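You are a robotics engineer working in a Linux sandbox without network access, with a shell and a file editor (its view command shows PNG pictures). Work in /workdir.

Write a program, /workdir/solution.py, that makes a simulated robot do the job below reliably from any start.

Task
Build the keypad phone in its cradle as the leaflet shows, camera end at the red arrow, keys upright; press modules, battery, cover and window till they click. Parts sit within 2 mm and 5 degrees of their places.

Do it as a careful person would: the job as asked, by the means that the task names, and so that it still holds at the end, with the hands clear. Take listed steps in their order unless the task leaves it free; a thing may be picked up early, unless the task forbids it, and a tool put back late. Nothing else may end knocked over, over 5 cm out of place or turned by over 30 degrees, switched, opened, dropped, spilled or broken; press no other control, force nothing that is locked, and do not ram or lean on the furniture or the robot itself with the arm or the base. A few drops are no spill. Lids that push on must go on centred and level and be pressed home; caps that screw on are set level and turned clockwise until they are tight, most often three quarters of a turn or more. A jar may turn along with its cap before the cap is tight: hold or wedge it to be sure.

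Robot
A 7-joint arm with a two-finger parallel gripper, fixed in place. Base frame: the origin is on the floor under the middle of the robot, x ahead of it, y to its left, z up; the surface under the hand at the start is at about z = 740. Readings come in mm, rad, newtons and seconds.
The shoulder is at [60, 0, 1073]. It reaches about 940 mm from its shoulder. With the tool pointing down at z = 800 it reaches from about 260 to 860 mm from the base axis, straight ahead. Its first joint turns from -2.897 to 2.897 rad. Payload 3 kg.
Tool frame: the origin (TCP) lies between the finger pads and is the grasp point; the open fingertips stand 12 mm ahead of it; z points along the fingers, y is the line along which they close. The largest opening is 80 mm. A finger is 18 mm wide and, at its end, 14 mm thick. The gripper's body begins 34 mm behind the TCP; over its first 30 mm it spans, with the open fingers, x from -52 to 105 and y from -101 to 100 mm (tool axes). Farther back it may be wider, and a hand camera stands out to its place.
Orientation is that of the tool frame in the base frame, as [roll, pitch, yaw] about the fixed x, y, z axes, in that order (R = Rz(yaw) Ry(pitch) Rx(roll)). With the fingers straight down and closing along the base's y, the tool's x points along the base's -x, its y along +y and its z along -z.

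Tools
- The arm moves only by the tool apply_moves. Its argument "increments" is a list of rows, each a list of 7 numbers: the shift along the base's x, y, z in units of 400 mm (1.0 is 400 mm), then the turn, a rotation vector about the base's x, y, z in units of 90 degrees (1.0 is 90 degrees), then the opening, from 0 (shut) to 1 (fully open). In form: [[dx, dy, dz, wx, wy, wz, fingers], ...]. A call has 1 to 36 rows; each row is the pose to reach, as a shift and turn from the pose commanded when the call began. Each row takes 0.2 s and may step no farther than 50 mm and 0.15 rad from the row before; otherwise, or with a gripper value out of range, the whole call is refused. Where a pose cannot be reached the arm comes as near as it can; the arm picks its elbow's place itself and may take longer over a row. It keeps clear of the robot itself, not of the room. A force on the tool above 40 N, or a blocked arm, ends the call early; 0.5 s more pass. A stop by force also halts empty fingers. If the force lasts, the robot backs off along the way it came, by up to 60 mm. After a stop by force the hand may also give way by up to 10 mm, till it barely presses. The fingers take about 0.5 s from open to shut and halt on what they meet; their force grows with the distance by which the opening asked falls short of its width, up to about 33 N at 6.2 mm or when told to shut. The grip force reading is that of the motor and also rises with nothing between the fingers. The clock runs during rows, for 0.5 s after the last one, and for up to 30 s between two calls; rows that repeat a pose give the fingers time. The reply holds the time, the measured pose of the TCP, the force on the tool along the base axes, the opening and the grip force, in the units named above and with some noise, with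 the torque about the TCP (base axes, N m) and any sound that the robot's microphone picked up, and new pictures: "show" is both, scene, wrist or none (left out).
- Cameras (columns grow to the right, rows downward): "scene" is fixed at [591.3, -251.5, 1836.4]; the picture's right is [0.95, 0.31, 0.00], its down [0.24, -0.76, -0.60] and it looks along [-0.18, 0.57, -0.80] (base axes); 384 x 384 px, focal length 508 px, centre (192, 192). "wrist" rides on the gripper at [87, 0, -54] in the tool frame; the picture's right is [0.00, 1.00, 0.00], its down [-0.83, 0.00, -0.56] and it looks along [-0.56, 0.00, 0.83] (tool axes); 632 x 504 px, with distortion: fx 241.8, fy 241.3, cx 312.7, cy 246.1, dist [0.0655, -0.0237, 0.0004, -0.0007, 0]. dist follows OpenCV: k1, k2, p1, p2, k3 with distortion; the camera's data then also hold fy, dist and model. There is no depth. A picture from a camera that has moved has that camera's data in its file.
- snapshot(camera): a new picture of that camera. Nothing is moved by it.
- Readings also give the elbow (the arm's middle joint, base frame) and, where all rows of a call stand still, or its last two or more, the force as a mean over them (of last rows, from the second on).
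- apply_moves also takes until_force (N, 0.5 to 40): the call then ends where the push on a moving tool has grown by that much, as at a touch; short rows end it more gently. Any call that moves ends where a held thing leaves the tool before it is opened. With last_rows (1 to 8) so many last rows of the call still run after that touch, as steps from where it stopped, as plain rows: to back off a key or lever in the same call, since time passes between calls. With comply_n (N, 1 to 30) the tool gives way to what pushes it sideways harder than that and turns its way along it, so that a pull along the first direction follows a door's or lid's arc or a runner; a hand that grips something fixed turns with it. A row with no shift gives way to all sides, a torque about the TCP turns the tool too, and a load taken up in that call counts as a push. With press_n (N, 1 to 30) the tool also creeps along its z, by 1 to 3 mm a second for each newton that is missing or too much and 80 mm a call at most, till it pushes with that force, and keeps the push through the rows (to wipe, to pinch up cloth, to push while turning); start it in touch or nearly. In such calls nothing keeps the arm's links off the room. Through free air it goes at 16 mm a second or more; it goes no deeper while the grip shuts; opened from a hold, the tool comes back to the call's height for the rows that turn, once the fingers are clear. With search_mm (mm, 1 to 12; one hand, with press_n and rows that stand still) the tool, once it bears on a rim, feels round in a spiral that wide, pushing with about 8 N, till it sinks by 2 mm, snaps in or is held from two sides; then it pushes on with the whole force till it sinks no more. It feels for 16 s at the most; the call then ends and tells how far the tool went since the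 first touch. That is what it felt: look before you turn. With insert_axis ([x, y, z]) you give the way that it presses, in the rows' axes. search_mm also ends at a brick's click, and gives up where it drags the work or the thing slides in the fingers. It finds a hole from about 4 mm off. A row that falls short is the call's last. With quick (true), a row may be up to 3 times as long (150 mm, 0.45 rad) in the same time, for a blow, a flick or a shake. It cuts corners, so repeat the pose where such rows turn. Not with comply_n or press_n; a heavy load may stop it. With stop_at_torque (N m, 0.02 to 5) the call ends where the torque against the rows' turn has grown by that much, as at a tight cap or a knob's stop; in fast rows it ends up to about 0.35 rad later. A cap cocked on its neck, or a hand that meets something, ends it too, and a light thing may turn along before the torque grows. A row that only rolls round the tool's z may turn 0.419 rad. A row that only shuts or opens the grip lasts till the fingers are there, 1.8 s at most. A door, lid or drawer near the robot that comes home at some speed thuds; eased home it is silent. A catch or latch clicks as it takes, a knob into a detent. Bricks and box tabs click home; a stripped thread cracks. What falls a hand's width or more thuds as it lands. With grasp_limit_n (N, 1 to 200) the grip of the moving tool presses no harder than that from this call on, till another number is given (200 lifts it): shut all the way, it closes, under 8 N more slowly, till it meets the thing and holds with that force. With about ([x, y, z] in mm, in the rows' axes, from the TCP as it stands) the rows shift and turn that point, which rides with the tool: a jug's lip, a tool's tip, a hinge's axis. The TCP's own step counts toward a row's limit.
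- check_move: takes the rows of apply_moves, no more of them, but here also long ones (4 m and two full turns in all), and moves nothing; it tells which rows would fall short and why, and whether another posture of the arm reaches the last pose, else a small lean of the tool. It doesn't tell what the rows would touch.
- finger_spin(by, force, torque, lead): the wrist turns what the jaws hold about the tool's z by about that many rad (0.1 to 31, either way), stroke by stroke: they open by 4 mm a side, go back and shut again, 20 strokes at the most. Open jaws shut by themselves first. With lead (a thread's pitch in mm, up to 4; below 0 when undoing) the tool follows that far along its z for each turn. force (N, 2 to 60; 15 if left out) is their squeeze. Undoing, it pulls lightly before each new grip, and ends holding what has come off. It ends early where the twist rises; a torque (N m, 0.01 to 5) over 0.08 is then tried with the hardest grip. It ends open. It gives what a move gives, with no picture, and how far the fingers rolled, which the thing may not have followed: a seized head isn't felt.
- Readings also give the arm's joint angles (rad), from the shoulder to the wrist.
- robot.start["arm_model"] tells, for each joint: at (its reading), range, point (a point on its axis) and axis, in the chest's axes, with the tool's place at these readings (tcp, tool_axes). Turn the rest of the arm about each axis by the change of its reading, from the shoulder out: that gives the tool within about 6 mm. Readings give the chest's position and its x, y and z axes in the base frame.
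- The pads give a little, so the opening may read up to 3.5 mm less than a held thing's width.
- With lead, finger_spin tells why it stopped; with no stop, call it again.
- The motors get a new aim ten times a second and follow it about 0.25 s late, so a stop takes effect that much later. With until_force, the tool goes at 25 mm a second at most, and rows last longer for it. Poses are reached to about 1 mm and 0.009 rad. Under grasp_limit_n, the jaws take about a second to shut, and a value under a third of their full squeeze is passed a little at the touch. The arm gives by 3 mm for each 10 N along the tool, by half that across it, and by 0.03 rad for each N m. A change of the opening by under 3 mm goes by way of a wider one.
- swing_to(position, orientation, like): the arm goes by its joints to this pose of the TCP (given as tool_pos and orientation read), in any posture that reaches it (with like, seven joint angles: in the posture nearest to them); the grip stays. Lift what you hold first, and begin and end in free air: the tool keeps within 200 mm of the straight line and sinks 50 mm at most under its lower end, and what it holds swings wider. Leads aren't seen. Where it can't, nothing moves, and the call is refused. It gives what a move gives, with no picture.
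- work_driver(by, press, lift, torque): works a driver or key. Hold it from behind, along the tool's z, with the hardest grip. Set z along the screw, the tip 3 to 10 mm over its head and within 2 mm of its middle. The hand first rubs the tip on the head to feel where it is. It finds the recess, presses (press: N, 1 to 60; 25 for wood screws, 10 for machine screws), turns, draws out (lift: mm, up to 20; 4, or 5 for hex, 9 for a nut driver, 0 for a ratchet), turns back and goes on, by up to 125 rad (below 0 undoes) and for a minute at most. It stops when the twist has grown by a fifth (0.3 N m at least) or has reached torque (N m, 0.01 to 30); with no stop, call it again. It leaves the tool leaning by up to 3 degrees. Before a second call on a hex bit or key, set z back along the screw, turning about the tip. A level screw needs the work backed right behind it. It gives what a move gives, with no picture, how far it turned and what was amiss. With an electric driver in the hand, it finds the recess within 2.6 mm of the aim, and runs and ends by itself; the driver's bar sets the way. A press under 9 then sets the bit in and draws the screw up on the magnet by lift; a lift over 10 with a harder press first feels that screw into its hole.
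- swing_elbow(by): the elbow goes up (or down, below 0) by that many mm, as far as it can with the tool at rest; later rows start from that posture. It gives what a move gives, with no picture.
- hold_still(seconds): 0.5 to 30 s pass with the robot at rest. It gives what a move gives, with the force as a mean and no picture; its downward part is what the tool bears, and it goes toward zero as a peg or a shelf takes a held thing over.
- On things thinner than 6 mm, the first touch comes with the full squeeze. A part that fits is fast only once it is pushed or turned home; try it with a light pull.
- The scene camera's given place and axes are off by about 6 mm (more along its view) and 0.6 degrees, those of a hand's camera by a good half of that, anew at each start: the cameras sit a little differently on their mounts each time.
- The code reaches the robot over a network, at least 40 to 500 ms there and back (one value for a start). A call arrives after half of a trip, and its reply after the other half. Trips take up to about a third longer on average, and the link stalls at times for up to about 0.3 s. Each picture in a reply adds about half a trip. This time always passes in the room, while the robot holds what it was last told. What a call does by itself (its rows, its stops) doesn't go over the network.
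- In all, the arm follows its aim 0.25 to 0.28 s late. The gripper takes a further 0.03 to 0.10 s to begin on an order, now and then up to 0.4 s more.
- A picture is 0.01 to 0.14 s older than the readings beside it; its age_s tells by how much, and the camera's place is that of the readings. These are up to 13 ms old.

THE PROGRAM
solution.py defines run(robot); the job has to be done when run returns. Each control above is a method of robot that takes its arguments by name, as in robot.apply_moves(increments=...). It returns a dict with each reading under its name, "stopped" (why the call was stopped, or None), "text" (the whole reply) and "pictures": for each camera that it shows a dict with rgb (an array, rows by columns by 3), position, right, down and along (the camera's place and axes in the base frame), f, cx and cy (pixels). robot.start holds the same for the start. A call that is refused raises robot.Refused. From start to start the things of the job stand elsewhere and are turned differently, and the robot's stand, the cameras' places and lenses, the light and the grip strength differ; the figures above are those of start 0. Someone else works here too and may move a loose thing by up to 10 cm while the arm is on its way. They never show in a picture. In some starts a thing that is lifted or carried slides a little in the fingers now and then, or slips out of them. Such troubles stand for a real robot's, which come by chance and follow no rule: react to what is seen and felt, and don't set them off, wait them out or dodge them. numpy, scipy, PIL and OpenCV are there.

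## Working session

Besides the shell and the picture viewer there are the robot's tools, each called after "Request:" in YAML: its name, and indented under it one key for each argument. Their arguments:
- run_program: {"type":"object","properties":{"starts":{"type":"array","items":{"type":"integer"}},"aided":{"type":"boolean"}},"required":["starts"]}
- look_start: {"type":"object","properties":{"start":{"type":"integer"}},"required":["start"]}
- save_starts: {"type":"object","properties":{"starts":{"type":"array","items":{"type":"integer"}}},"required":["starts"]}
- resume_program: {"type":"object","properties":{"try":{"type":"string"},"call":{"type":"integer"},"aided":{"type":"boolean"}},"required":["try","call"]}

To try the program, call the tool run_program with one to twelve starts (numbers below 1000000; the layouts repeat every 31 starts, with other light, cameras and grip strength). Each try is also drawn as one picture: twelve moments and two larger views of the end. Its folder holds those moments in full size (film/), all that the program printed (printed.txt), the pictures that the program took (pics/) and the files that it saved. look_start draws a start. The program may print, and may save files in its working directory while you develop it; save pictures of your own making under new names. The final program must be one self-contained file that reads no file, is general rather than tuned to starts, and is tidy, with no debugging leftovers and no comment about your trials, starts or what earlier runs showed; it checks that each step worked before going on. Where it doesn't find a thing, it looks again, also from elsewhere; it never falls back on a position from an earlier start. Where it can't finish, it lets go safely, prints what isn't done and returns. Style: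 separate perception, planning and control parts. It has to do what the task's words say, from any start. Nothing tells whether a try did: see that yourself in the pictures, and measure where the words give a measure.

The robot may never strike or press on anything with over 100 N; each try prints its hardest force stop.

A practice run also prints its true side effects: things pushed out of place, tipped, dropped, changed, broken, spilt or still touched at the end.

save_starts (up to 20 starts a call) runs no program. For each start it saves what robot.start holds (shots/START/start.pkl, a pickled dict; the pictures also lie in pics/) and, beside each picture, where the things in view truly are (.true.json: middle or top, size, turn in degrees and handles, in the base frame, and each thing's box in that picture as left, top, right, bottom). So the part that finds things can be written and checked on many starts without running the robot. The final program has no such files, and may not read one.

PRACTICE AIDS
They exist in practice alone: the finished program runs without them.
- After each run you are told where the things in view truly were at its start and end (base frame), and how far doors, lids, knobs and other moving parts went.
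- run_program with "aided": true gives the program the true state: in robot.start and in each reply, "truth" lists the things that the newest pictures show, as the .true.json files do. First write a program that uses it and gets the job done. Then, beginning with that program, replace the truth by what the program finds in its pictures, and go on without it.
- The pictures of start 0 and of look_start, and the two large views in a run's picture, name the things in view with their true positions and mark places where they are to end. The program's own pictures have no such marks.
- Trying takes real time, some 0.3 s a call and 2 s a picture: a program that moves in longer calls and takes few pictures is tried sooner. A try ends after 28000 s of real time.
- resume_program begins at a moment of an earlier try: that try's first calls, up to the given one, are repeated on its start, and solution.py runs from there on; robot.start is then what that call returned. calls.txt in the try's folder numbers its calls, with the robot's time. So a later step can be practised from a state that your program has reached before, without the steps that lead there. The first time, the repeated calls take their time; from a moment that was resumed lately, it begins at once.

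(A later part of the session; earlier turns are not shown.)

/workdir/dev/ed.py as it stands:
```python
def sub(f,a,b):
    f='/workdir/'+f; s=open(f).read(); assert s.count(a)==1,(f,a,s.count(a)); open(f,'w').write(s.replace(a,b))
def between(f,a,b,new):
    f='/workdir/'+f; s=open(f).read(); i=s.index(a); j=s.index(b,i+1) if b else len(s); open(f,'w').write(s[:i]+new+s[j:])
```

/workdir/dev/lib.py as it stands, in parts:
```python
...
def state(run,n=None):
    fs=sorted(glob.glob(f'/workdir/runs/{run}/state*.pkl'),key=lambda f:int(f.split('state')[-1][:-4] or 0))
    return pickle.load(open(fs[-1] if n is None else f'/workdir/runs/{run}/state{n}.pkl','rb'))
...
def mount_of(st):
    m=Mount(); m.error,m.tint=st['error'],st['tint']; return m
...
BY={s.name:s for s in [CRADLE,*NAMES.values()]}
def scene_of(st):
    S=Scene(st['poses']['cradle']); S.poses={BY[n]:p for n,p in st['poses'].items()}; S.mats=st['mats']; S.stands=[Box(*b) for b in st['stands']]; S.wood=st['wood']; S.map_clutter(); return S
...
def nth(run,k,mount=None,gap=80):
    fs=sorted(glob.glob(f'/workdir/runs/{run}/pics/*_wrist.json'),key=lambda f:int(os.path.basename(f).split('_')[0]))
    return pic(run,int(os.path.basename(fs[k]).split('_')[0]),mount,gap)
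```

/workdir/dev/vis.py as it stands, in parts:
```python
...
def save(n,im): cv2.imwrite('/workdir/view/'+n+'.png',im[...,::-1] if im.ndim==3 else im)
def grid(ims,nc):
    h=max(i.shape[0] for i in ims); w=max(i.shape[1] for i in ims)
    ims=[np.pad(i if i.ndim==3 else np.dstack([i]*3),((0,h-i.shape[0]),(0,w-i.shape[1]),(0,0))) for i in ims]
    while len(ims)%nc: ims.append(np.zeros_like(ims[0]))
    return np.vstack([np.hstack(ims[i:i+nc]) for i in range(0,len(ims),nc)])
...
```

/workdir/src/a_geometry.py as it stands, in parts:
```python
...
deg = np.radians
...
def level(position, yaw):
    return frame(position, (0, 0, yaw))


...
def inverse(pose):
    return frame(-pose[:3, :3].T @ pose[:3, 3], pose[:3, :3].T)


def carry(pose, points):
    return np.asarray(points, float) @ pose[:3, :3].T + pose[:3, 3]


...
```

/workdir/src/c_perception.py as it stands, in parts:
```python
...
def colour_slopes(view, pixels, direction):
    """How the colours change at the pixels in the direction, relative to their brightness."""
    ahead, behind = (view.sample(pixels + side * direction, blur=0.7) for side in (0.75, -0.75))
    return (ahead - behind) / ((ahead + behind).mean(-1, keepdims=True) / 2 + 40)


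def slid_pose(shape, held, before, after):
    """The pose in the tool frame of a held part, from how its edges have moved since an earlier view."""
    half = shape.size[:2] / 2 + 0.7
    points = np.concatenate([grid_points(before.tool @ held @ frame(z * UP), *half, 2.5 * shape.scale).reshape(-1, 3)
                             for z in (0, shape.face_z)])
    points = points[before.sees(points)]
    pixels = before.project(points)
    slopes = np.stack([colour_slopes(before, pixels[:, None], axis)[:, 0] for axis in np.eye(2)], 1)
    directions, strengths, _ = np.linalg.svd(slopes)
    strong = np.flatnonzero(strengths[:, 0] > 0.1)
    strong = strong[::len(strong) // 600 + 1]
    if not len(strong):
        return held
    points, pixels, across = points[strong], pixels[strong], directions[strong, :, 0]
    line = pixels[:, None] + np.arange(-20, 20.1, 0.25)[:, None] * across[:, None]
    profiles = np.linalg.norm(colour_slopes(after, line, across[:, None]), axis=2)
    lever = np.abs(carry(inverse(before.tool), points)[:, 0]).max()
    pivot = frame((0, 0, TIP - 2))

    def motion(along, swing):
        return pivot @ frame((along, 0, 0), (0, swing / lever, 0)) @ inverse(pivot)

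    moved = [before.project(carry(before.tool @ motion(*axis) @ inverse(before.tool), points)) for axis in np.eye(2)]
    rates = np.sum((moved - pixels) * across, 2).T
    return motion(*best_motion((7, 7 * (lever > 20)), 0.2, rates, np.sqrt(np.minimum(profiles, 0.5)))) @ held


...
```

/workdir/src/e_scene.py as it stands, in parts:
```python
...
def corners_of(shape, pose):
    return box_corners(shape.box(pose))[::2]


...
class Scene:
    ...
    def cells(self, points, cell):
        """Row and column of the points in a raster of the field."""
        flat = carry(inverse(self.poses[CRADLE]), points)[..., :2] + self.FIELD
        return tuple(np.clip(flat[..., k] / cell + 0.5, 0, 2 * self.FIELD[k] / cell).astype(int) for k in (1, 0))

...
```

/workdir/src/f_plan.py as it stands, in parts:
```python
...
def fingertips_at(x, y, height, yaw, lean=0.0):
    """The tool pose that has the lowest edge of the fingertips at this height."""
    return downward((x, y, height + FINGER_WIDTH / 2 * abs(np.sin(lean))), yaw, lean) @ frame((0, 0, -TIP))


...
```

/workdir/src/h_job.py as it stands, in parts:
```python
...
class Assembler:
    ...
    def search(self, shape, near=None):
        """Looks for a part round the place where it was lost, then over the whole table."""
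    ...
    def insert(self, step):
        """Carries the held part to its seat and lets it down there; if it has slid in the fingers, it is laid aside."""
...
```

Request:
run_program:
  starts: [11,12,13,14,15,16,17,18,19,20]
  aided: true

```text
start 11: the program ran to its end; ended at 845 s after 420 calls; force stops 0; side effects: none; picture: runs/020_start11/film.png
truly, at the start (base frame, mm): back shell middle [454.0, 699.0, 751.0], turned -45.0 degrees; main board middle [377.0, 777.0, 756.0], turned -45.0 degrees; number keypad middle [488.0, 435.0, 758.0], turned -51.0 degrees; call keypad middle [547.0, 361.0, 758.0], turned -51.0 degrees; charging port middle [267.0, 618.0, 756.0], turned -45.0 degrees; flat battery middle [341.0, 586.0, 757.0], turned -45.0 degrees; vibration motor middle [217.0, 668.0, 756.0], turned -45.0 degrees; loudspeaker middle [309.0, 661.0, 756.0], turned -45.0 degrees; square camera middle [260.0, 710.0, 756.0], turned -45.0 degrees; display middle [600.0, 423.0, 757.0], turned -51.0 degrees; front cover middle [603.0, 539.0, 750.0], turned -32.0 degrees; screen window middle [691.0, 469.0, 755.0], turned -51.0 degrees
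truly, at the end (base frame, mm): back shell middle [524.0, 594.0, 758.0], turned -45.0 degrees; number keypad middle [499.0, 570.0, 766.0], turned -45.0 degrees; call keypad middle [521.0, 592.0, 766.0], turned -45.0 degrees; display middle [543.0, 614.0, 764.0], turned -45.0 degrees; front cover middle [524.0, 594.0, 766.0], turned -45.0 degrees; screen window middle [544.0, 614.0, 770.0], turned -45.0 degrees; parts board middle [604.0, 442.0, 747.0], turned -51.0 degrees; parts board middle [354.0, 694.0, 747.0], turned -45.0 degrees; leaflet middle [660.0, 830.0, 873.0], turned -43.0 degrees
truly, parts that move: light switch rocker turns from -7 (shut) to 7 (open) degrees: 7 at the start, 7 to 7 on the way, 7 at the end
The phone is assembled.

start 12: the program ran to its end; ended at 881 s after 419 calls; force stops 0; side effects: none; picture: runs/020_start12/film.png
truly, at the start (base frame, mm): back shell middle [436.0, 628.0, 751.0], turned -52.0 degrees; main board middle [368.0, 715.0, 756.0], turned -52.0 degrees; number keypad middle [504.0, 328.0, 758.0], turned -46.0 degrees; call keypad middle [570.0, 259.0, 758.0], turned -46.0 degrees; charging port middle [240.0, 571.0, 756.0], turned -52.0 degrees; flat battery middle [309.0, 530.0, 757.0], turned -52.0 degrees; vibration motor middle [197.0, 626.0, 756.0], turned -52.0 degrees; loudspeaker middle [287.0, 608.0, 756.0], turned -52.0 degrees; square camera middle [244.0, 663.0, 756.0], turned -52.0 degrees; display middle [617.0, 325.0, 757.0], turned -46.0 degrees; earpiece middle [662.0, 278.0, 757.0], turned -46.0 degrees; front cover middle [586.0, 442.0, 750.0], turned 140.0 degrees; screen window middle [704.0, 380.0, 755.0], turned -46.0 degrees; parts board middle [619.0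, 345.0, 747.0], turned -46.0 degrees; parts board middle [335.0, 635.0, 747.0], turned -52.0 degrees
truly, at the end (base frame, mm): back shell middle [523.0, 523.0, 758.0], turned -45.0 degrees; number keypad middle [499.0, 499.0, 766.0], turned -45.0 degrees; call keypad middle [521.0, 521.0, 766.0], turned -45.0 degrees; display middle [543.0, 543.0, 764.0], turned -45.0 degrees; front cover middle [523.0, 523.0, 766.0], turned -45.0 degrees; screen window middle [543.0, 543.0, 770.0], turned -45.0 degrees; parts board middle [619.0, 345.0, 747.0], turned -46.0 degrees; parts board middle [335.0, 635.0, 747.0], turned -52.0 degrees; leaflet middle [719.0, 695.0, 873.0], turned -50.0 degrees
The phone is assembled.

start 13: the program ran to its end; ended at 618 s after 238 calls; force stops 0; side effects: none; picture: runs/020_start13/film.png
truly, at the start (base frame, mm): back shell middle [446.0, 549.0, 751.0], turned -47.0 degrees; main board middle [371.0, 630.0, 756.0], turned -47.0 degrees; number keypad middle [534.0, 264.0, 758.0], turned -38.0 degrees; call keypad middle [609.0, 206.0, 758.0], turned -38.0 degrees; charging port middle [256.0, 475.0, 756.0], turned -47.0 degrees; flat battery middle [329.0, 440.0, 757.0], turned -47.0 degrees; vibration motor middle [208.0, 526.0, 756.0], turned -47.0 degrees; loudspeaker middle [300.0, 516.0, 756.0], turned -47.0 degrees; square camera middle [252.0, 567.0, 756.0], turned -47.0 degrees; display middle [646.0, 278.0, 757.0], turned -38.0 degrees; earpiece middle [698.0, 239.0, 757.0], turned -38.0 degrees; front cover middle [639.0, 399.0, 750.0], turned -38.0 degrees; screen window middle [724.0, 345.0, 755.0], turned -38.0 degrees; black audio lead middle [158.0, 695.0, 742.0]; parts board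 middle [346.0, 547.0, 747.0], turned -47.0 degrees; black audio lead middle [93.0, 761.0, 742.0]
truly, at the end (base frame, mm): back shell middle [523.0, 452.0, 758.0], turned -45.0 degrees; main board middle [524.0, 452.0, 761.0], turned -45.0 degrees; number keypad middle [534.0, 264.0, 758.0], turned -38.0 degrees; call keypad middle [609.0, 206.0, 758.0], turned -38.0 degrees; display middle [647.0, 278.0, 757.0], turned -38.0 degrees; earpiece middle [687.0, 222.0, 748.0], turned -30.0 degrees; front cover middle [639.0, 399.0, 750.0], turned -38.0 degrees; screen window middle [724.0, 345.0, 755.0], turned -38.0 degrees; parts board middle [346.0, 547.0, 747.0], turned -47.0 degrees; parts board middle [645.0, 298.0, 747.0], turned -38.0 degrees; leaflet middle [668.0, 677.0, 873.0], turned -47.0 degrees
Not done: earpiece, display, call keypad, number keypad, front cover, screen window

start 14: the program ran to its end; ended at 882 s after 406 calls; force stops 0; side effects: none; picture: runs/020_start14/film.png
truly, at the start (base frame, mm): back shell middle [492.0, 614.0, 751.0], turned 129.0 degrees; main board middle [409.0, 699.0, 756.0], turned -50.0 degrees; number keypad middle [507.0, 360.0, 758.0], turned -40.0 degrees; call keypad middle [579.0, 299.0, 758.0], turned -40.0 degrees; charging port middle [286.0, 550.0, 756.0], turned -50.0 degrees; flat battery middle [357.0, 511.0, 757.0], turned -50.0 degrees; vibration motor middle [241.0, 603.0, 756.0], turned -50.0 degrees; loudspeaker middle [332.0, 588.0, 756.0], turned -50.0 degrees; square camera middle [287.0, 642.0, 756.0], turned -50.0 degrees; display middle [619.0, 369.0, 757.0], turned -40.0 degrees; earpiece middle [669.0, 327.0, 757.0], turned -40.0 degrees; front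 cover middle [617.0, 490.0, 750.0], turned -40.0 degrees; screen window middle [699.0, 433.0, 755.0], turned -40.0 degrees; parts board middle [380.0, 617.0, 747.0], turned -50.0 degrees
truly, at the end (base frame, mm): back shell middle [523.0, 523.0, 758.0], turned -45.0 degrees; number keypad middle [499.0, 499.0, 766.0], turned -45.0 degrees; call keypad middle [521.0, 522.0, 766.0], turned -45.0 degrees; display middle [543.0, 543.0, 764.0], turned -45.0 degrees; front cover middle [523.0, 523.0, 766.0], turned -45.0 degrees; screen window middle [543.0, 543.0, 770.0], turned -45.0 degrees; parts board middle [619.0, 389.0, 747.0], turned -40.0 degrees; parts board middle [380.0, 617.0, 747.0], turned -50.0 degrees; leaflet middle [735.0, 706.0, 873.0], turned -46.0 degrees
The phone is assembled.

start 15: the program ran to its end; ended at 822 s after 375 calls; force stops 0; side effects: none; picture: runs/020_start15/film.png
truly, at the start (base frame, mm): back shell middle [316.0, 675.0, 751.0], turned -41.0 degrees; main board middle [225.0, 718.0, 756.0], turned -36.0 degrees; number keypad middle [354.0, 349.0, 758.0], turned -51.0 degrees; call keypad middle [414.0, 275.0, 758.0], turned -51.0 degrees; charging port middle [142.0, 543.0, 756.0], turned -36.0 degrees; flat battery middle [221.0, 524.0, 757.0], turned -36.0 degrees; loudspeaker middle [177.0, 592.0, 756.0], turned -36.0 degrees; square camera middle [121.0, 632.0, 756.0], turned -36.0 degrees; display middle [467.0, 337.0, 757.0], turned -51.0 degrees; earpiece middle [508.0, 286.0, 757.0], turned -51.0 degrees; front cover middle [442.0, 433.0, 750.0], turned 146.0 degrees; screen window middle [557.0, 384.0, 755.0], turned -51.0 degrees; parts board middle [470.0, 357.0, 747.0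], turned -51.0 degrees
truly, at the end (base frame, mm): back shell middle [382.0, 523.0, 758.0], turned -45.0 degrees; number keypad middle [359.0, 500.0, 766.0], turned -45.0 degrees; call keypad middle [381.0, 522.0, 766.0], turned -45.0 degrees; display middle [403.0, 544.0, 764.0], turned -45.0 degrees; front cover middle [382.0, 523.0, 766.0], turned -45.0 degrees; screen window middle [402.0, 543.0, 770.0], turned -45.0 degrees; parts board middle [470.0, 357.0, 747.0], turned -51.0 degrees; parts board middle [216.0, 632.0, 747.0], turned -36.0 degrees; leaflet middle [588.0, 690.0, 873.0], turned -50.0 degrees
truly, parts that move: light switch rocker turns from -7 (shut) to 7 (open) degrees: 7 at the start, 7 to 7 on the way, 7 at the end
The phone is assembled.

start 16: the program ran to its end; ended at 735 s after 393 calls; force stops 0; side effects: none; picture: runs/020_start16/film.png
truly, at the start (base frame, mm): back shell middle [318.0, 369.0, 746.0], turned 134.0 degrees; main board middle [290.0, 694.0, 756.0], turned -52.0 degrees; number keypad middle [393.0, 315.0, 758.0], turned -48.0 degrees; call keypad middle [456.0, 244.0, 758.0], turned -48.0 degrees; charging port middle [161.0, 550.0, 756.0], turned -52.0 degrees; flat battery middle [231.0, 509.0, 757.0], turned -52.0 degrees; vibration motor middle [118.0, 606.0, 756.0], turned -52.0 degrees; loudspeaker middle [209.0, 587.0, 756.0], turned -52.0 degrees; square camera middle [166.0, 642.0, 756.0], turned -52.0 degrees; display middle [506.0, 309.0, 757.0], turned -48.0 degrees; front cover middle [508.0, 447.0, 750.0], turned 146.0 degrees; screen window middle [593.0, 361.0, 755.0], turned -48.0 degrees; parts board middle [257.0, 614.0, 747.0], turned -52.0 degrees
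truly, at the end (base frame, mm): back shell middle [417.0, 488.0, 758.0], turned -45.0 degrees; number keypad middle [394.0, 464.0, 766.0], turned -45.0 degrees; call keypad middle [416.0, 486.0, 766.0], turned -45.0 degrees; display middle [437.0, 508.0, 764.0], turned -45.0 degrees; front cover middle [417.0, 488.0, 766.0], turned -45.0 degrees; screen window middle [437.0, 508.0, 770.0], turned -44.0 degrees; parts board middle [508.0, 328.0, 747.0], turned -48.0 degrees; parts board middle [257.0, 614.0, 747.0], turned -52.0 degrees; leaflet middle [612.0, 649.0, 873.0], turned -45.0 degrees
The phone is assembled.

start 17: the program ran to its end; ended at 852 s after 466 calls; force stops 0; side effects: none; picture: runs/020_start17/film.png
truly, at the start (base frame, mm): back shell middle [291.0, 670.0, 751.0], turned 104.0 degrees; main board middle [186.0, 730.0, 756.0], turned -44.0 degrees; number keypad middle [318.0, 414.0, 758.0], turned -57.0 degrees; call keypad middle [370.0, 334.0, 758.0], turned -57.0 degrees; charging port middle [78.0, 569.0, 756.0], turned -44.0 degrees; flat battery middle [153.0, 539.0, 757.0], turned -44.0 degrees; vibration motor middle [28.0, 618.0, 756.0], turned -44.0 degrees; loudspeaker middle [120.0, 612.0, 756.0], turned -44.0 degrees; square camera middle [70.0, 661.0, 756.0], turned -44.0 degrees; display middle [429.0, 390.0, 757.0], turned -57.0 degrees; earpiece middle [464.0, 336.0, 757.0], turned -57.0 degrees; front cover middle [461.0, 506.0, 750.0], turned -57.0 degrees; screen window middle [524.0, 428.0, 755.0], turned -57.0 degrees; parts board middle [435.0, 410.0, 747.0], turned -57.0 degrees; leaflet middle [564.0, 740.0, 873.0], turned -45.0 degrees
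truly, at the end (base frame, mm): back shell middle [347.0, 559.0, 758.0], turned -45.0 degrees; number keypad middle [323.0, 535.0, 766.0], turned -45.0 degrees; call keypad middle [345.0, 557.0, 766.0], turned -45.0 degrees; display middle [367.0, 579.0, 764.0], turned -45.0 degrees; front cover middle [347.0, 559.0, 766.0], turned -45.0 degrees; screen window middle [367.0, 579.0, 770.0], turned -45.0 degrees; parts board middle [435.0, 410.0, 747.0], turned -57.0 degrees; parts board middle [164.0, 646.0, 747.0], turned -44.0 degrees; leaflet middle [564.0, 740.0, 873.0], turned -45.0 degrees
truly, parts that move: light switch rocker turns from -7 (shut) to 7 (open) degrees: 7 at the start, 7 to 7 on the way, 7 at the end
The phone is assembled.

start 18: the program ran to its end; ended at 700 s after 378 calls; force stops 0; side effects: none; picture: runs/020_start18/film.png
truly, at the start (base frame, mm): back shell middle [430.0, 571.0, 751.0], turned -136.0 degrees; main board middle [421.0, 697.0, 756.0], turned -49.0 degrees; number keypad middle [537.0, 342.0, 758.0], turned -55.0 degrees; call keypad middle [591.0, 264.0, 758.0], turned -55.0 degrees; flat battery middle [373.0, 509.0, 757.0], turned -49.0 degrees; loudspeaker middle [346.0, 585.0, 756.0], turned -49.0 degrees; display middle [648.0, 322.0, 757.0], turned -55.0 degrees; earpiece middle [686.0, 269.0, 757.0], turned -55.0 degrees; front cover middle [676.0, 440.0, 750.0], turned -55.0 degrees; screen window middle [742.0, 363.0, 755.0], turned -55.0 degrees
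truly, at the end (base frame, mm): back shell middle [558.0, 488.0, 758.0], turned -45.0 degrees; number keypad middle [534.0, 464.0, 766.0], turned -45.0 degrees; call keypad middle [557.0, 487.0, 766.0], turned -45.0 degrees; display middle [578.0, 509.0, 764.0], turned -45.0 degrees; front cover middle [558.0, 488.0, 766.0], turned -45.0 degrees; screen window middle [578.0, 508.0, 770.0], turned -46.0 degrees; parts board middle [653.0, 342.0, 747.0], turned -55.0 degrees; parts board middle [393.0, 616.0, 747.0], turned -49.0 degrees; leaflet middle [791.0, 638.0, 873.0], turned -44.0 degrees
The phone is assembled.

start 19: the program ran to its end; ended at 793 s after 418 calls; force stops 0; side effects: none; picture: runs/020_start19/film.png
truly, at the start (base frame, mm): back shell middle [413.0, 669.0, 751.0], turned -54.0 degrees; main board middle [349.0, 758.0, 756.0], turned -54.0 degrees; number keypad middle [483.0, 369.0, 758.0], turned -42.0 degrees; call keypad middle [553.0, 305.0, 758.0], turned -42.0 degrees; charging port middle [215.0, 618.0, 756.0], turned -54.0 degrees; flat battery middle [284.0, 575.0, 757.0], turned -54.0 degrees; vibration motor middle [174.0, 675.0, 756.0], turned -54.0 degrees; loudspeaker middle [264.0, 654.0, 756.0], turned -54.0 degrees; square camera middle [223.0, 710.0, 756.0], turned -54.0 degrees; display middle [596.0, 375.0, 757.0], turned -42.0 degrees; earpiece middle [644.0, 331.0, 757.0], turned -42.0 degrees; front cover middle [597.0, 495.0, 750.0], turned -42.0 degrees; screen window middle [678.0, 435.0, 755.0], turned -42.0 degrees; parts board middle [596.0, 394.0, 747.0], turned -42.0 degrees
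truly, at the end (base frame, mm): back shell middle [488.0, 558.0, 758.0], turned -45.0 degrees; number keypad middle [464.0, 534.0, 766.0], turned -45.0 degrees; call keypad middle [486.0, 556.0, 766.0], turned -45.0 degrees; display middle [508.0, 578.0, 764.0], turned -45.0 degrees; front cover middle [488.0, 558.0, 766.0], turned -45.0 degrees; screen window middle [508.0, 579.0, 770.0], turned -45.0 degrees; parts board middle [596.0, 394.0, 747.0], turned -42.0 degrees; parts board middle [313.0, 679.0, 747.0], turned -54.0 degrees; leaflet middle [682.0, 741.0, 873.0], turned -45.0 degrees
The phone is assembled.

start 20: the program ran to its end; ended at 934 s after 455 calls; force stops 1, the hardest at 40 N; side effects: none; picture: runs/020_start20/film.png
truly, at the start (base frame, mm): back shell middle [466.0, 602.0, 751.0], turned 45.0 degrees; main board middle [333.0, 630.0, 756.0], turned -41.0 degrees; number keypad middle [481.0, 255.0, 758.0], turned -40.0 degrees; call keypad middle [553.0, 194.0, 758.0], turned -40.0 degrees; charging port middle [234.0, 464.0, 756.0], turned -41.0 degrees; flat battery middle [310.0, 437.0, 757.0], turned -41.0 degrees; vibration motor middle [181.0, 510.0, 756.0], turned -41.0 degrees; loudspeaker middle [273.0, 509.0, 756.0], turned -41.0 degrees; square camera middle [221.0, 555.0, 756.0], turned -41.0 degrees; display middle [593.0, 265.0, 757.0], turned -40.0 degrees; earpiece middle [643.0, 223.0, 757.0], turned -40.0 degrees; front cover middle [590.0, 385.0, 750.0], turned -40.0 degrees; screen window middle [673.0, 328.0, 755.0], turned -40.0 degrees; parts board middle [316.0, 545.0, 747.0], turned -41.0 degrees; parts board middle [593.0, 284.0, 747.0], turned -40.0 degrees; leaflet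 middle [682.0, 593.0, 873.0], turned -43.0 degrees
truly, at the end (base frame, mm): back shell middle [488.0, 417.0, 758.0], turned -45.0 degrees; number keypad middle [465.0, 393.0, 766.0], turned -45.0 degrees; call keypad middle [487.0, 415.0, 766.0], turned -44.0 degrees; display middle [508.0, 437.0, 764.0], turned -44.0 degrees; front cover middle [488.0, 417.0, 766.0], turned -45.0 degrees; screen window middle [541.0, 416.0, 759.0], turned -42.0 degrees; parts board middle [593.0, 284.0, 747.0], turned -40.0 degrees; parts board middle [316.0, 545.0, 747.0], turned -41.0 degrees; leaflet middle [692.0, 599.0, 873.0], turned -46.0 degrees
truly, parts that move: light switch rocker turns from -7 (shut) to 7 (open) degrees: 7 at the start, 7 to 7 on the way, 7 at the end
Not done: screen window
```

```bash
cd /workdir; python dev/sum.py 020; echo; sed -n '/do main board/,$p' runs/020_start13/log.txt | cut -c1-190; echo;  sed -n '/do number keypad/,$p' runs/020_start20/log.txt | cut -c1-190
```

```text
11 t=839 shel:n?gi boar:gLgi cove:gs7Lmg*i  => The phone is assembled.
12 t=876 disp:gDg*i cove:gs3Lg*i wind:gDgDgi*i  => The phone is assembled.
13 t=613 earp:n?xmxxxxx FAIL  => play, call keypad, number keypad, front cover, screen window
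14 t=877 shel:gs1i cove:gs7Lmg*i  => The phone is assembled.
15 t=817   => The phone is assembled.
16 t=730 cove:gs3Lg*i  => The phone is assembled.
17 t=848 port:xgi*i moto:gDiiwiimgLg*i batt:gDgi*i wind:gDgi*i  => The phone is assembled.
18 t=696   => The phone is assembled.
19 t=788 port:gDgLgii wind:gs1i*i  => The phone is assembled.
20 t=931 shel:F!xxgLgi port:gDn?gLgi*i batt:gDn?gi*i wind:gDn??? FAIL  => Not done: screen window

207/56 do main board True t=485 cpu=45

208/57 recognise earpiece (509.0 503.2 750.7 y-137.6 t0.0) -> None T[698.0, 239.0] y-38.0 t0 z[754.0, 759.0]
215/64 identify rpiece 0.85 (697.3 239.0 755.0 y-38.0 t0.2)
216/65 recognise earpiece (697.3 239.0 755.0 y-38.0 t0.2) -> (698.9 241.9 745.1 y-37.1 t0.0) m0.81 T[698.0, 239.0] y-38.0 t0 z[754.0, 759.0]
216/65 choose_grip at(-0 -0 3.0) yaw180 lean0 room3.0 True
217/66 grasp False (698.9 241.9 745.1 y-37.1 t0.0) gap12.4
218/67 recognise earpiece (698.9 241.9 745.1 y-37.1 t0.0) -> (686.5 223.0 745.1 y-30.3 t0.0) m0.62 T[687.0, 222.0] y-30.0 t180 z[745.0, 750.0]
218/67 choose_grip at(-0 -0 3.0) yaw180 lean0 room3.0 True
   #220 stopped in row 4: the force on the tool changed by as much as was asked; the commanded pose now lies on the row's line, as far along as the tool got
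220/68 reach_down False [-0.30 0.64 -5.72 | -5.6 -2.0 -3.0] f-0.5
221/68 grasp False (686.5 223.0 745.1 y-30.2 t0.0) gap12.3
222/69 recognise earpiece (686.5 223.0 745.1 y-30.2 t0.0) -> (687.0 223.2 745.1 y-29.9 t0.0) m0.52 T[687.0, 222.0] y-30.0 t180 z[745.0, 750.0]
222/69 choose_grip at(-0 -0 3.0) yaw180 lean0 room3.0 True
   #224 stopped in row 3: the force on the tool changed by as much as was asked; the commanded pose now lies on the row's line, as far along as the tool got
224/70 reach_down False [0.11 0.31 -5.73 | 1.6 -2.0 16.7] f0.2
225/70 grasp False (687.1 223.3 745.1 y-28.9 t0.0) gap12.2
226/71 recognise earpiece (687.1 223.3 745.1 y-28.9 t0.0) -> (686.6 223.4 745.1 y-29.9 t0.0) m0.52 T[687.0, 222.0] y-30.0 t180 z[745.0, 750.0]
226/71 choose_grip at(-0 -0 3.0) yaw180 lean0 room3.0 True
   #228 stopped in row 3: the force on the tool changed by as much as was asked; the commanded pose now lies on the row's line, as far along as the tool got
228/72 reach_down False [-0.27 0.06 -5.72 | 1.6 3.0 5.0] f1.4
229/72 grasp False (686.8 223.7 745.1 y-29.4 t0.0) gap11.9
230/73 recognise earpiece (686.8 223.7 745.1 y-29.4 t0.0) -> (686.6 223.1 745.1 y-29.9 t0.0) m0.52 T[687.0, 222.0] y-30.0 t180 z[745.0, 750.0]
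230/73 choose_grip at(-0 -0 3.0) yaw180 lean0 room3.0 True
   #232 stopped in row 2: the force on the tool changed by as much as was asked; the commanded pose now lies on the row's line, as far along as the tool got
232/74 reach_down False [1.47 0.59 -5.67 | -3.6 -0.0 3.1] f0.6
233/74 grasp False (686.8 223.5 745.1 y-29.5 t0.0) gap12.1
234/75 recognise earpiece (686.8 223.5 745.1 y-29.5 t0.0) -> (686.8 223.2 745.1 y-30.0 t0.0) m0.52 T[687.0, 222.0] y-30.0 t180 z[745.0, 750.0]
234/75 choose_grip at(-0 -0 3.0) yaw180 lean0 room3.0 True
   #236 stopped in row 3: the force on the tool changed by as much as was asked; the commanded pose now lies on the row's line, as far along as the tool got
236/76 reach_down False [-0.58 -0.22 -5.85 | 1.6 -2.0 4.0] f0.1
237/76 grasp False (686.8 223.3 745.1 y-29.6 t0.0) gap11.3
237/76 do earpiece False t=613 cpu=54


384/106 do number keypad True t=716 cpu=70

385/107 recognise front cover (591.3 384.8 744.5 y-39.9 t0.2) -> (591.3 384.8 744.7 y-39.9 t0.0) m0.94 T[590.0, 385.0] y-40.0 t0 z[745.0, 755.0]
385/107 choose_grip at(0 -0 4.0) yaw-90 lean0 room3.0 True
390/109 grasp True (591.2 384.7 745.1 y-40.0 t0.2) gap55.3 m0.54 [-0.18 0.38 -0.01 | -2.7 -1.5 3.3] free m0.96 [0.09 0.36 0.21 | 1.3 4.8 -1.5]
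391/110 slid_pose 0.41 [-0.00 -0.04 -0.00 | -6.5 0.0 0.0]
   base shell m0.92 moved 0.40 -0.04 -2.6
   #414 heard: snap
414/110 bear_down SNAP f3.5/3 z+1.18 side -0.9 -1.4
   base shell m0.24 moved -0.00 0.21 0.9
419/112 inspect [-0.05 -0.08 0.26 | -6.1 1.3 -0.1] m0.81 lift0.67 T[488.0, 417.0] y-45.0 t0 z[761.0, 771.0]
419/112 do front cover True t=768 cpu=72

420/113 recognise screen window (674.8 328.2 753.8 y-40.1 t0.1) -> (674.2 328.3 753.7 y-39.9 t0.0) m0.99 T[673.0, 328.0] y-40.0 t0 z[754.0, 756.0]
420/113 choose_grip at(0 -0 0.4) yaw-90 lean0 room3.0 True
424/115 grasp True (674.0 328.3 754.5 y-40.0 t0.1) gap43.0 m0.88 [-0.09 -0.69 -0.29 | 6.0 -0.8 1.0] free m1.00 [-0.01 -0.11 -0.10 | -1.3 -0.9 0.1]
   #425 stopped in row 12: the held thing left the tool; the commanded pose is now the measured one
426/116 bring FAILED hold=False tool (535.5 422.1 791.5 y-134.0 t0.2)
427/117 recognise screen window (535.0 421.7 770.0 y-44.0 t0.0) -> None T[541.0, 416.0] y-42.0 t55 z[740.0, 778.0]
436/126 identify none
445/135 identify none
454/144 identify none
454/144 do screen window False t=931 cpu=92
```

```bash
cd /workdir; sed -n '1,/do back shell/p' runs/020_start20/log.txt | cut -c1-200; for s in 11 12 14 16; do echo; sed -n '/do number keypad/,/do front cover/p' runs/020_start$s/log.txt | grep "grasp\|slid\|choose\|recog" | cut -c1-200; done; echo; head -3 runs/020_start11/log.txt;  head -3 runs/020_start13/log.txt
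```

```text
   #10 stopped in row 11: the force on the tool changed by as much as was asked; the commanded pose now lies on the row's line, as far along as the tool got
12/8 identify keypad 0.92   shell 0.92   board 0.91  window 0.90  g port 0.90  peaker 0.89   cover 0.89  isplay 0.87  attery 0.84  camera 0.82  keypad 0.79   motor 0.71  rpiece 0.70 
12/8 survey [-3.70 2.84 0.09 | -2.6 -0.0 0.0] table 739.71 (488.8 416.6 739.7 y-44.9 t0.0)
13/9 recognise back shell (466.3 601.1 744.9 y45.4 t0.1) -> (466.4 601.3 744.7 y45.4 t0.0) m0.97 T[466.0, 602.0] y45.0 t0 z[745.0, 758.0]
13/9 choose_grip at(0 49 3.9) yaw-90 lean10 room3.0 False
   #14 stopped in row 7: the force on the tool passed its limit at 40 N (the readings are from after the stop); the commanded pose is now the measured one
   #15 stopped in row 7: the force on the tool changed by as much as was asked; the commanded pose now lies on the row's line, as far along as the tool got
15/10 reach_down False [1.44 0.38 -8.32 | -1.9 -2.5 1.6] f0.6
16/10 grasp False (466.3 601.6 744.7 y45.4 t0.0) gap61.6
17/11 recognise back shell (466.3 601.6 744.7 y45.4 t0.0) -> (466.7 601.3 745.3 y45.4 t0.2) m0.98 T[466.0, 602.0] y45.0 t0 z[745.0, 758.0]
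17/11 choose_grip at(0 49 3.9) yaw-90 lean10 room3.0 False
   #19 stopped in row 3: the force on the tool changed by as much as was asked; the commanded pose now lies on the row's line, as far along as the tool got
19/12 reach_down False [1.67 -1.24 -7.72 | 6.1 1.5 2.9] f-0.1
20/12 grasp False (466.6 601.5 744.7 y45.4 t0.0) gap61.5
21/13 recognise back shell (466.6 601.5 744.7 y45.4 t0.0) -> (466.7 601.3 745.1 y45.3 t0.3) m0.97 T[466.0, 602.0] y45.0 t0 z[745.0, 758.0]
21/13 choose_grip at(0 49 3.9) yaw-90 lean10 room3.0 False
27/15 grasp True (466.4 601.7 744.7 y45.4 t0.0) gap55.7 m0.43 [0.18 0.52 0.36 | 3.4 -2.5 3.6] free m0.86 [0.12 -0.75 0.09 | -2.9 15.7 4.9]
27/15 choose_spot (424.8 552.6 744.7 y-44.9 t0.0)
35/15 bear_down  f3.9/2 z+4.40 side -0.6 -0.6
39/16 recognise back shell (423.9 552.4 744.1 y-45.1 t0.2) -> (423.4 551.1 744.7 y-44.4 t0.0) m0.92 T[422.0, 551.0] y-44.0 t0 z[745.0, 758.0]
39/16 choose_grip at(0 -0 4.5) yaw-90 lean0 room3.0 True
45/18 grasp True (423.4 551.1 744.7 y-44.4 t0.0) gap54.8 m0.94 [-0.05 0.33 0.16 | -1.2 -2.2 -3.4] free m0.95 [0.02 -0.01 0.10 | -1.9 1.0 1.1]
46/19 slid_pose 0.00 [0.00 0.00 0.00 | 0.0 -0.0 -0.0]
   base radle m0.88 moved -0.15 0.27 -2.8
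66/19 bear_down  f4.7/3 z+1.76 side -0.6 -0.2
71/21 inspect [0.26 -0.51 0.20 | 0.1 -0.4 3.1] m0.99 lift0.22 T[488.0, 417.0] y-45.0 t0 z[752.0, 765.0]
71/21 do back shell True t=161 cpu=39

339/86 recognise front cover (603.6 539.6 745.1 y-31.6 t0.0) -> (603.6 539.3 745.1 y-31.6 t0.0) m0.99 T[603.0, 539.0] y-32.0 t0 z[745.0, 755.0]
339/86 choose_grip at(0 -0 4.0) yaw-90 lean0 room3.0 True
343/88 grasp True (603.6 539.3 745.1 y-31.6 t0.0) gap55.2 m0.88 [-0.33 0.47 -0.00 | 2.9 -0.9 0.8] free m0.97 [0.03 0.17 0.07 | 0.4 3.5 -0.3]
344/89 slid_pose 6.53 [-0.00 -6.48 0.01 | -13.0 0.0 0.0]
344/89 choose_spot (587.5 522.6 745.1 y-44.9 t0.0)
357/90 recognise front cover (586.1 522.4 744.2 y-45.2 t0.2) -> (590.7 526.7 745.1 y-45.2 t0.0) m0.99 T[591.0, 526.0] y-45.0 t0 z[745.0, 755.0]
357/90 choose_grip at(0 -0 4.0) yaw-90 lean0 room3.0 True
365/92 grasp True (590.8 526.7 745.1 y-45.2 t0.0) gap55.6 m0.57 [-0.39 -0.05 0.14 | 1.0 2.7 1.7] free m0.96 [0.06 0.39 0.18 | -2.7 4.8 -0.6]
366/93 slid_pose 0.20 [-0.00 -0.02 0.00 | -3.3 0.0 -0.0]

322/87 recognise front cover (585.3 440.8 745.1 y139.9 t0.5) -> (584.9 441.3 745.2 y139.9 t0.0) m0.99 T[586.0, 442.0] y140.0 t0 z[745.0, 755.0]
322/87 choose_grip at(-0 0 4.0) yaw90 lean0 room3.0 True
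326/89 grasp True (584.9 441.4 745.2 y139.9 t0.0) gap55.3 m0.40 [0.33 0.98 -0.24 | 1.5 1.9 11.2] free m0.66 [0.23 -0.29 0.13 | 14.8 -8.5 -2.3]
327/90 slid_pose 2.72 [-0.01 -1.24 -0.03 | -38.0 0.4 -0.1]
327/90 choose_spot (602.9 435.3 745.2 y-44.9 t0.0)
337/91 recognise front cover (602.1 435.5 746.3 y-44.8 t0.0) -> (602.7 437.0 745.2 y-45.2 t0.0) m0.90 T[603.0, 437.0] y-45.0 t0 z[745.0, 755.0]
337/91 choose_grip at(0 -0 4.0) yaw-90 lean0 room3.0 True
341/93 grasp True (602.6 436.9 745.6 y-45.3 t0.2) gap55.4 m0.97 [-0.35 0.15 0.60 | 0.7 4.1 -1.6] free m0.96 [-0.02 -0.03 -0.05 | -2.9 -2.7 0.2]
342/94 slid_pose 0.20 [0.00 -0.20 0.00 | 0.0 0.0 0.0]

320/81 recognise front cover (617.0 489.9 744.8 y-40.4 t0.4) -> (616.9 490.2 744.9 y-40.5 t0.0) m0.99 T[617.0, 490.0] y-40.0 t0 z[745.0, 755.0]
320/81 choose_grip at(0 -0 4.0) yaw-90 lean0 room3.0 True
327/83 grasp True (617.0 490.2 744.9 y-40.4 t0.0) gap55.6 m0.95 [0.15 -0.19 -0.46 | 1.0 1.0 1.4] free m0.93 [0.03 -0.02 0.14 | -1.1 0.4 -0.2]
328/84 slid_pose 7.16 [-0.01 -6.97 0.01 | -25.7 0.0 -0.0]
328/84 choose_spot (587.4 452.0 744.9 y-45.0 t0.0)
340/85 recognise front cover (586.6 451.1 745.3 y-45.1 t0.3) -> (591.2 456.4 744.9 y-45.2 t0.0) m0.99 T[591.0, 456.0] y-45.0 t0 z[745.0, 755.0]
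340/85 choose_grip at(0 -0 4.0) yaw-90 lean0 room3.0 True
344/87 grasp True (591.3 456.5 744.9 y-45.2 t0.0) gap55.9 m0.97 [0.17 -0.22 0.02 | -2.7 3.1 0.5] free m0.97 [-0.01 -0.11 -0.03 | -2.4 0.7 0.5]
345/88 slid_pose 0.40 [-0.00 -0.04 0.00 | -6.4 0.0 -0.0]

310/81 recognise front cover (508.7 447.0 744.8 y145.8 t0.4) -> (508.8 447.3 744.8 y145.7 t0.0) m0.99 T[508.0, 447.0] y146.0 t0 z[745.0, 755.0]
310/81 choose_grip at(-0 0 4.0) yaw90 lean0 room3.0 True
314/83 grasp True (508.7 447.3 744.8 y145.7 t0.0) gap55.3 m0.44 [0.13 -0.24 0.01 | -2.5 -0.6 -5.3] free m0.78 [-0.02 0.07 0.05 | 12.9 -2.2 5.4]
315/84 slid_pose 3.08 [0.01 -1.27 0.01 | -44.9 -0.2 0.0]
315/84 choose_spot (474.0 400.9 744.8 y-44.9 t0.0)
324/85 recognise front cover (474.1 399.7 746.2 y-44.9 t0.1) -> (474.9 400.5 744.8 y-44.9 t0.0) m0.98 T[474.0, 400.0] y-45.0 t0 z[745.0, 755.0]
324/85 choose_grip at(0 -0 4.0) yaw-90 lean0 room3.0 True
332/87 grasp True (475.0 400.6 744.8 y-44.9 t0.0) gap55.6 m0.36 [-0.22 -0.39 -0.17 | -0.7 -2.4 1.5] free m0.64 [0.15 0.20 0.17 | -11.6 9.6 5.4]
333/88 slid_pose 0.00 [0.00 0.00 0.00 | -0.0 0.0 -0.0]

   #10 stopped in row 9: the force on the tool changed by as much as was asked; the commanded pose now lies on the row's line, as far along as the tool got
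12/8 identify  board 0.95  g port 0.95  isplay 0.95  peaker 0.94  keypad 0.92   shell 0.90   cover 0.89  window 0.87  attery 0.85  keypad 0.82   motor 0.82  camera 0.80  rpiece 0.72 
12/8 survey [-1.73 0.52 -2.69 | -3.2 -0.6 -6.8] table 740.10 (523.8 594.4 740.1 y-44.9 t0.0)
   #10 stopped in row 11: the force on the tool changed by as much as was asked; the commanded pose now lies on the row's line, as far along as the tool got
12/8 identify  board 0.96  camera 0.93  keypad 0.93   cover 0.90   shell 0.90  peaker 0.87  window 0.87  g port 0.85  attery 0.83  isplay 0.80  keypad 0.80   motor 0.76  rpiece 0.62 
12/8 survey [2.36 0.41 -2.83 | 3.5 2.5 -4.8] table 740.13 (523.0 453.2 740.1 y-45.0 t0.0)
```

```bash
cd /workdir; cat > /tmp/v.py <<'E'
import sys; sys.path.insert(0,'/workdir/dev')
from lib import *
def crop(run,n): return nth(run,n).rgb[0:450,110:520]
ims=[crop('020_start%d'%s,n) for s,n in ((14,83),(12,89),(16,83),(14,84),(12,90),(16,84))]
save('a',grid(ims,3))
ims=[nth('020_start20',n).rgb for n in (3,9,10,14)]
save('b',grid(ims,2))
E
python /tmp/v.py
```

```text
(no output)
```

View /workdir/view/a.png

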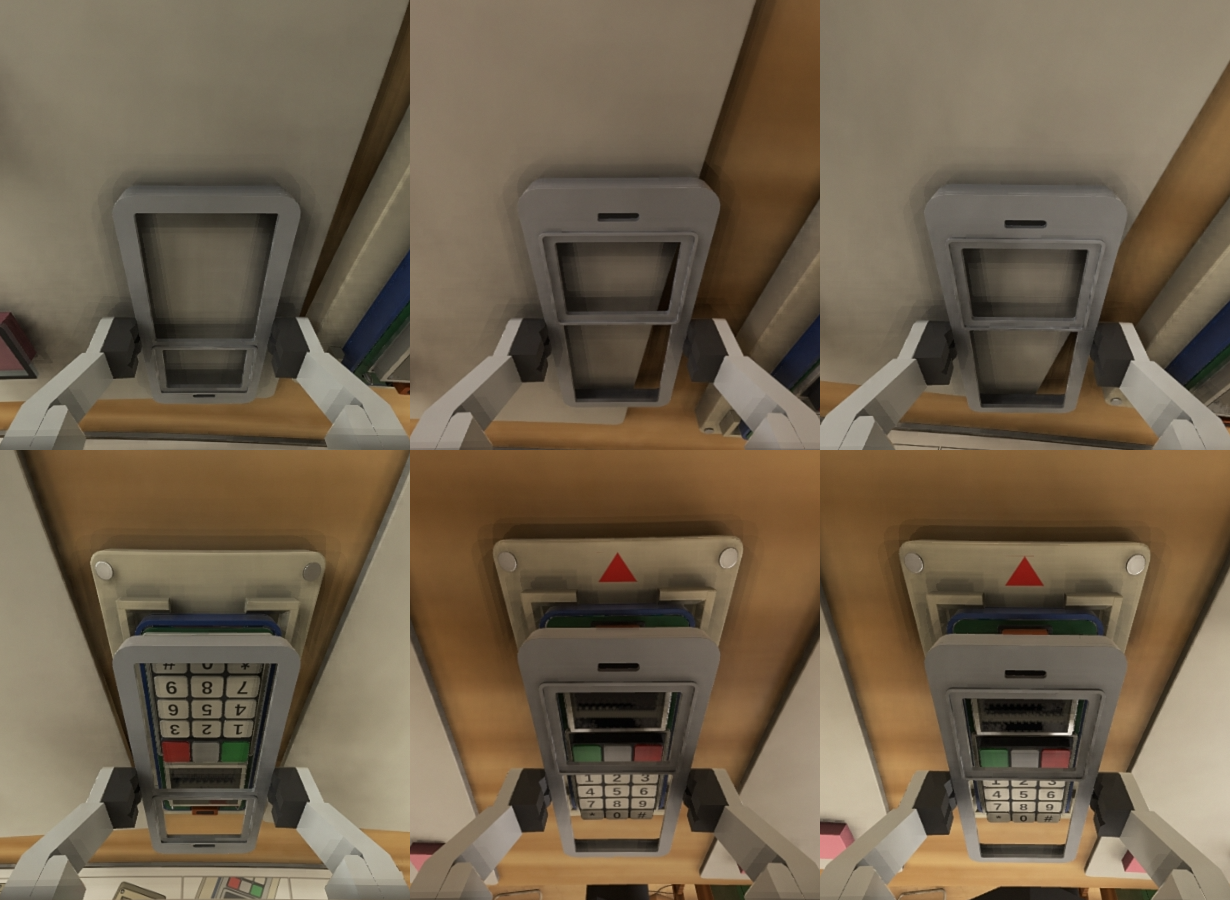

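View /workdir/view/b.png

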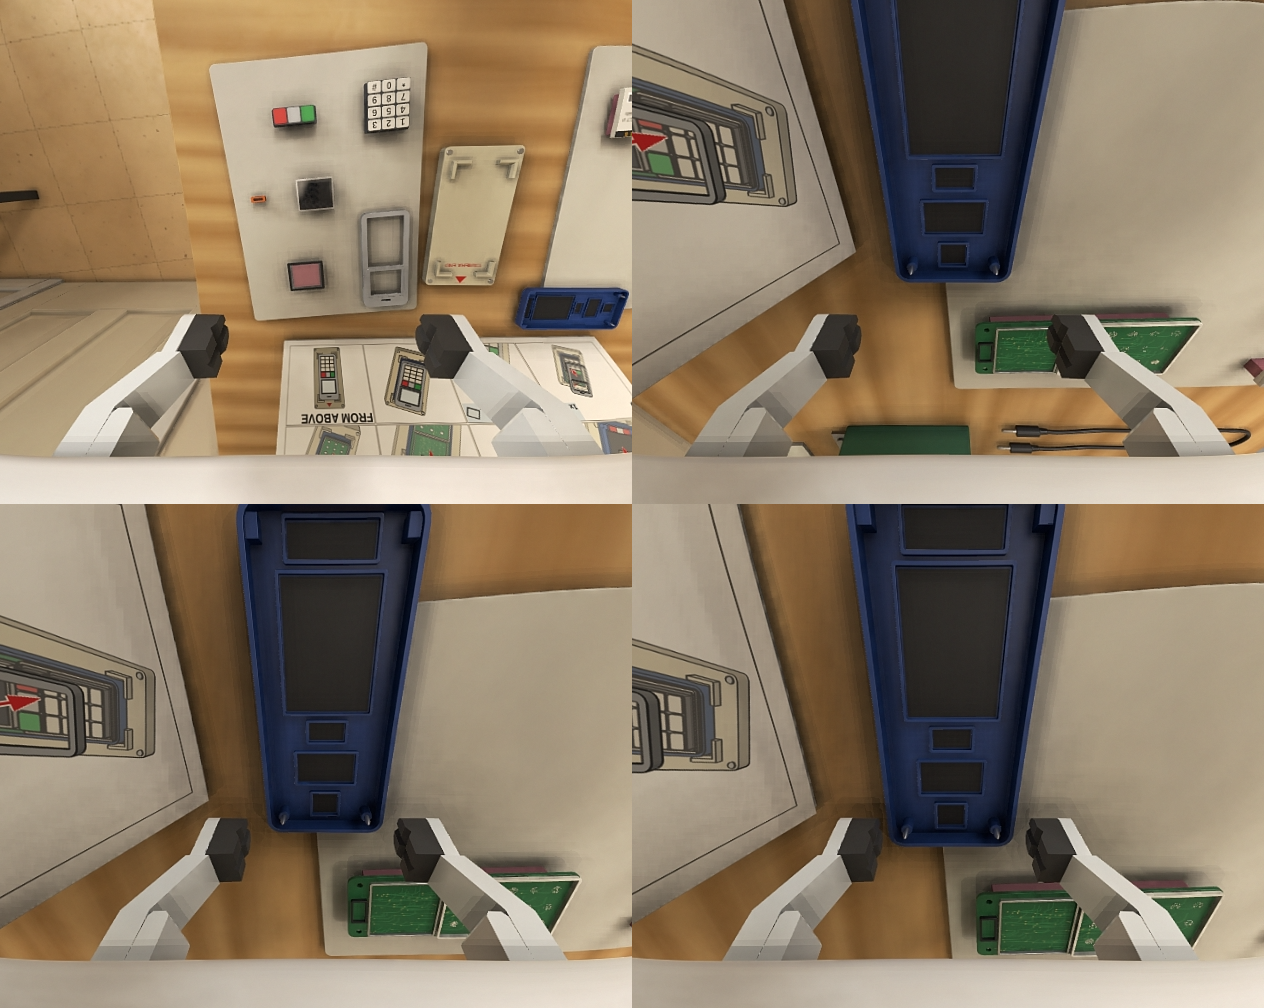

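```bash
cd /workdir; python - <<'E'
import sys; sys.path.insert(0,'/workdir/dev')
from ed import *
f='src/c_perception.py'
sub(f,'''    profiles = np.linalg.norm(colour_slopes(after, line, across[:, None]), axis=2)
''','''    profiles = np.linalg.norm(colour_slopes(after, line, across[:, None]), axis=2)
    profiles = np.sqrt(np.minimum(profiles, np.minimum(strengths[strong, :1], 0.4)))
    profiles -= cv2.blur(profiles, (25, 1))
''')
sub(f,"0.2, rates, np.sqrt(np.minimum(profiles, 0.5)))) @ held","0.2, rates, profiles)) @ held")
E
cat > dev/t31.py <<'E'
import sys; sys.path.insert(0,'/workdir/dev')
from lib import *
import re,time
bad=0;n=0
for d in sorted(glob.glob('/workdir/runs/019_*')+glob.glob('/workdir/runs/020_*')):
    run=os.path.basename(d); m=mount_of(state(run)); out=[]
    for l in open(d+'/log.txt'):
        if ' recognise ' in l: name=re.search(r'recognise (.*?) \(',l).group(1)
        if ' choose_grip ' in l: g=re.search(r'at\((\S+) (\S+) (\S+)\) yaw(\S+)',l).groups()
        if ' grasp True' in l: k=int(l.split()[0].split('/')[1]); gap=float(re.search(r'gap(\S+)',l).group(1))
        if ' slide_in_hand' in l or ' slid_pose' in l:
            k2=int(l.split()[0].split('/')[1]); x,y,z,yaw=map(float,g); sh=BY[name]
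            held=inverse(fingertips_at(x,y,z,deg(yaw))); a,b=nth(run,k,m,gap),nth(run,k2,m,gap)
            mv=lambda p:np.linalg.norm(corners_of(sh,p)-corners_of(sh,held),axis=1).max()
            r=mv(slid_pose(sh,held,a,b)); b.fine=np.roll(b.fine,4,0); r2=mv(slid_pose(sh,held,a,b)); n+=1
            if r>.5 or r2<1.3: out.append('%s %d: %.1f (%.1f)'%(name[-6:],k,r,r2))
    print(run,' | '.join(out))
print(n)
E
export OMP_NUM_THREADS=1 OPENBLAS_NUM_THREADS=1; python dev/t31.py
cat > /tmp/v.py <<'E'
import sys; sys.path.insert(0,'/workdir/dev')
from lib import *
ims=[]
for s in (20,18,11,17):
    st=state('020_start%d'%s,12); S=scene_of(st); t=st['T'].get('leaflet'); 
    if s==20: print(t)
    im=np.dstack([np.uint8(S.wood)*120,np.uint8(np.clip(S.clutter*1.5,0,255)),np.uint8(S.depth>0)*90])
    im=cv2.resize(im,None,fx=2.5,fy=2.5,interpolation=cv2.INTER_NEAREST)
    def poly(P,c): r,k=S.cells(P,1); cv2.polylines(im,[cv2.convexHull((np.c_[k,r]/2+1).astype(np.int32))],True,c)
    for sh,p in S.poses.items(): poly(corners_of(sh,p),(255,255,255))
    poly(carry(level(t['centre'],deg(t['yaw'])),[[x,y,0] for x in(-210,210) for y in (-96,96)]),(255,0,255))
    ims.append(im[::-1])
save('a',grid(ims,2))
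E
python /tmp/v.py
```

```text
019_start1  motor 43: 5.8 (3.0)
019_start3 
019_start7  cover 99: 0.9 (3.2)
019_start8 
020_start11  cover 88: 0.7 (2.7)
020_start12  cover 89: 2.4 (1.4)
020_start13 
020_start14 
020_start15  shell 11: 0.0 (1.2)
020_start16  shell 11: 0.5 (2.7)
020_start17 
020_start18 
020_start19 rpiece 68: 1.0 (3.2)
020_start20 
180
{'name': 'leaflet', 'centre': [682.0, 593.0, 873.0], 'size': [420.0, 193.0, 265.0], 'yaw': -43.0, 'tilt': 0, 'foot_top_z': [740.0, 1005.0]}
```

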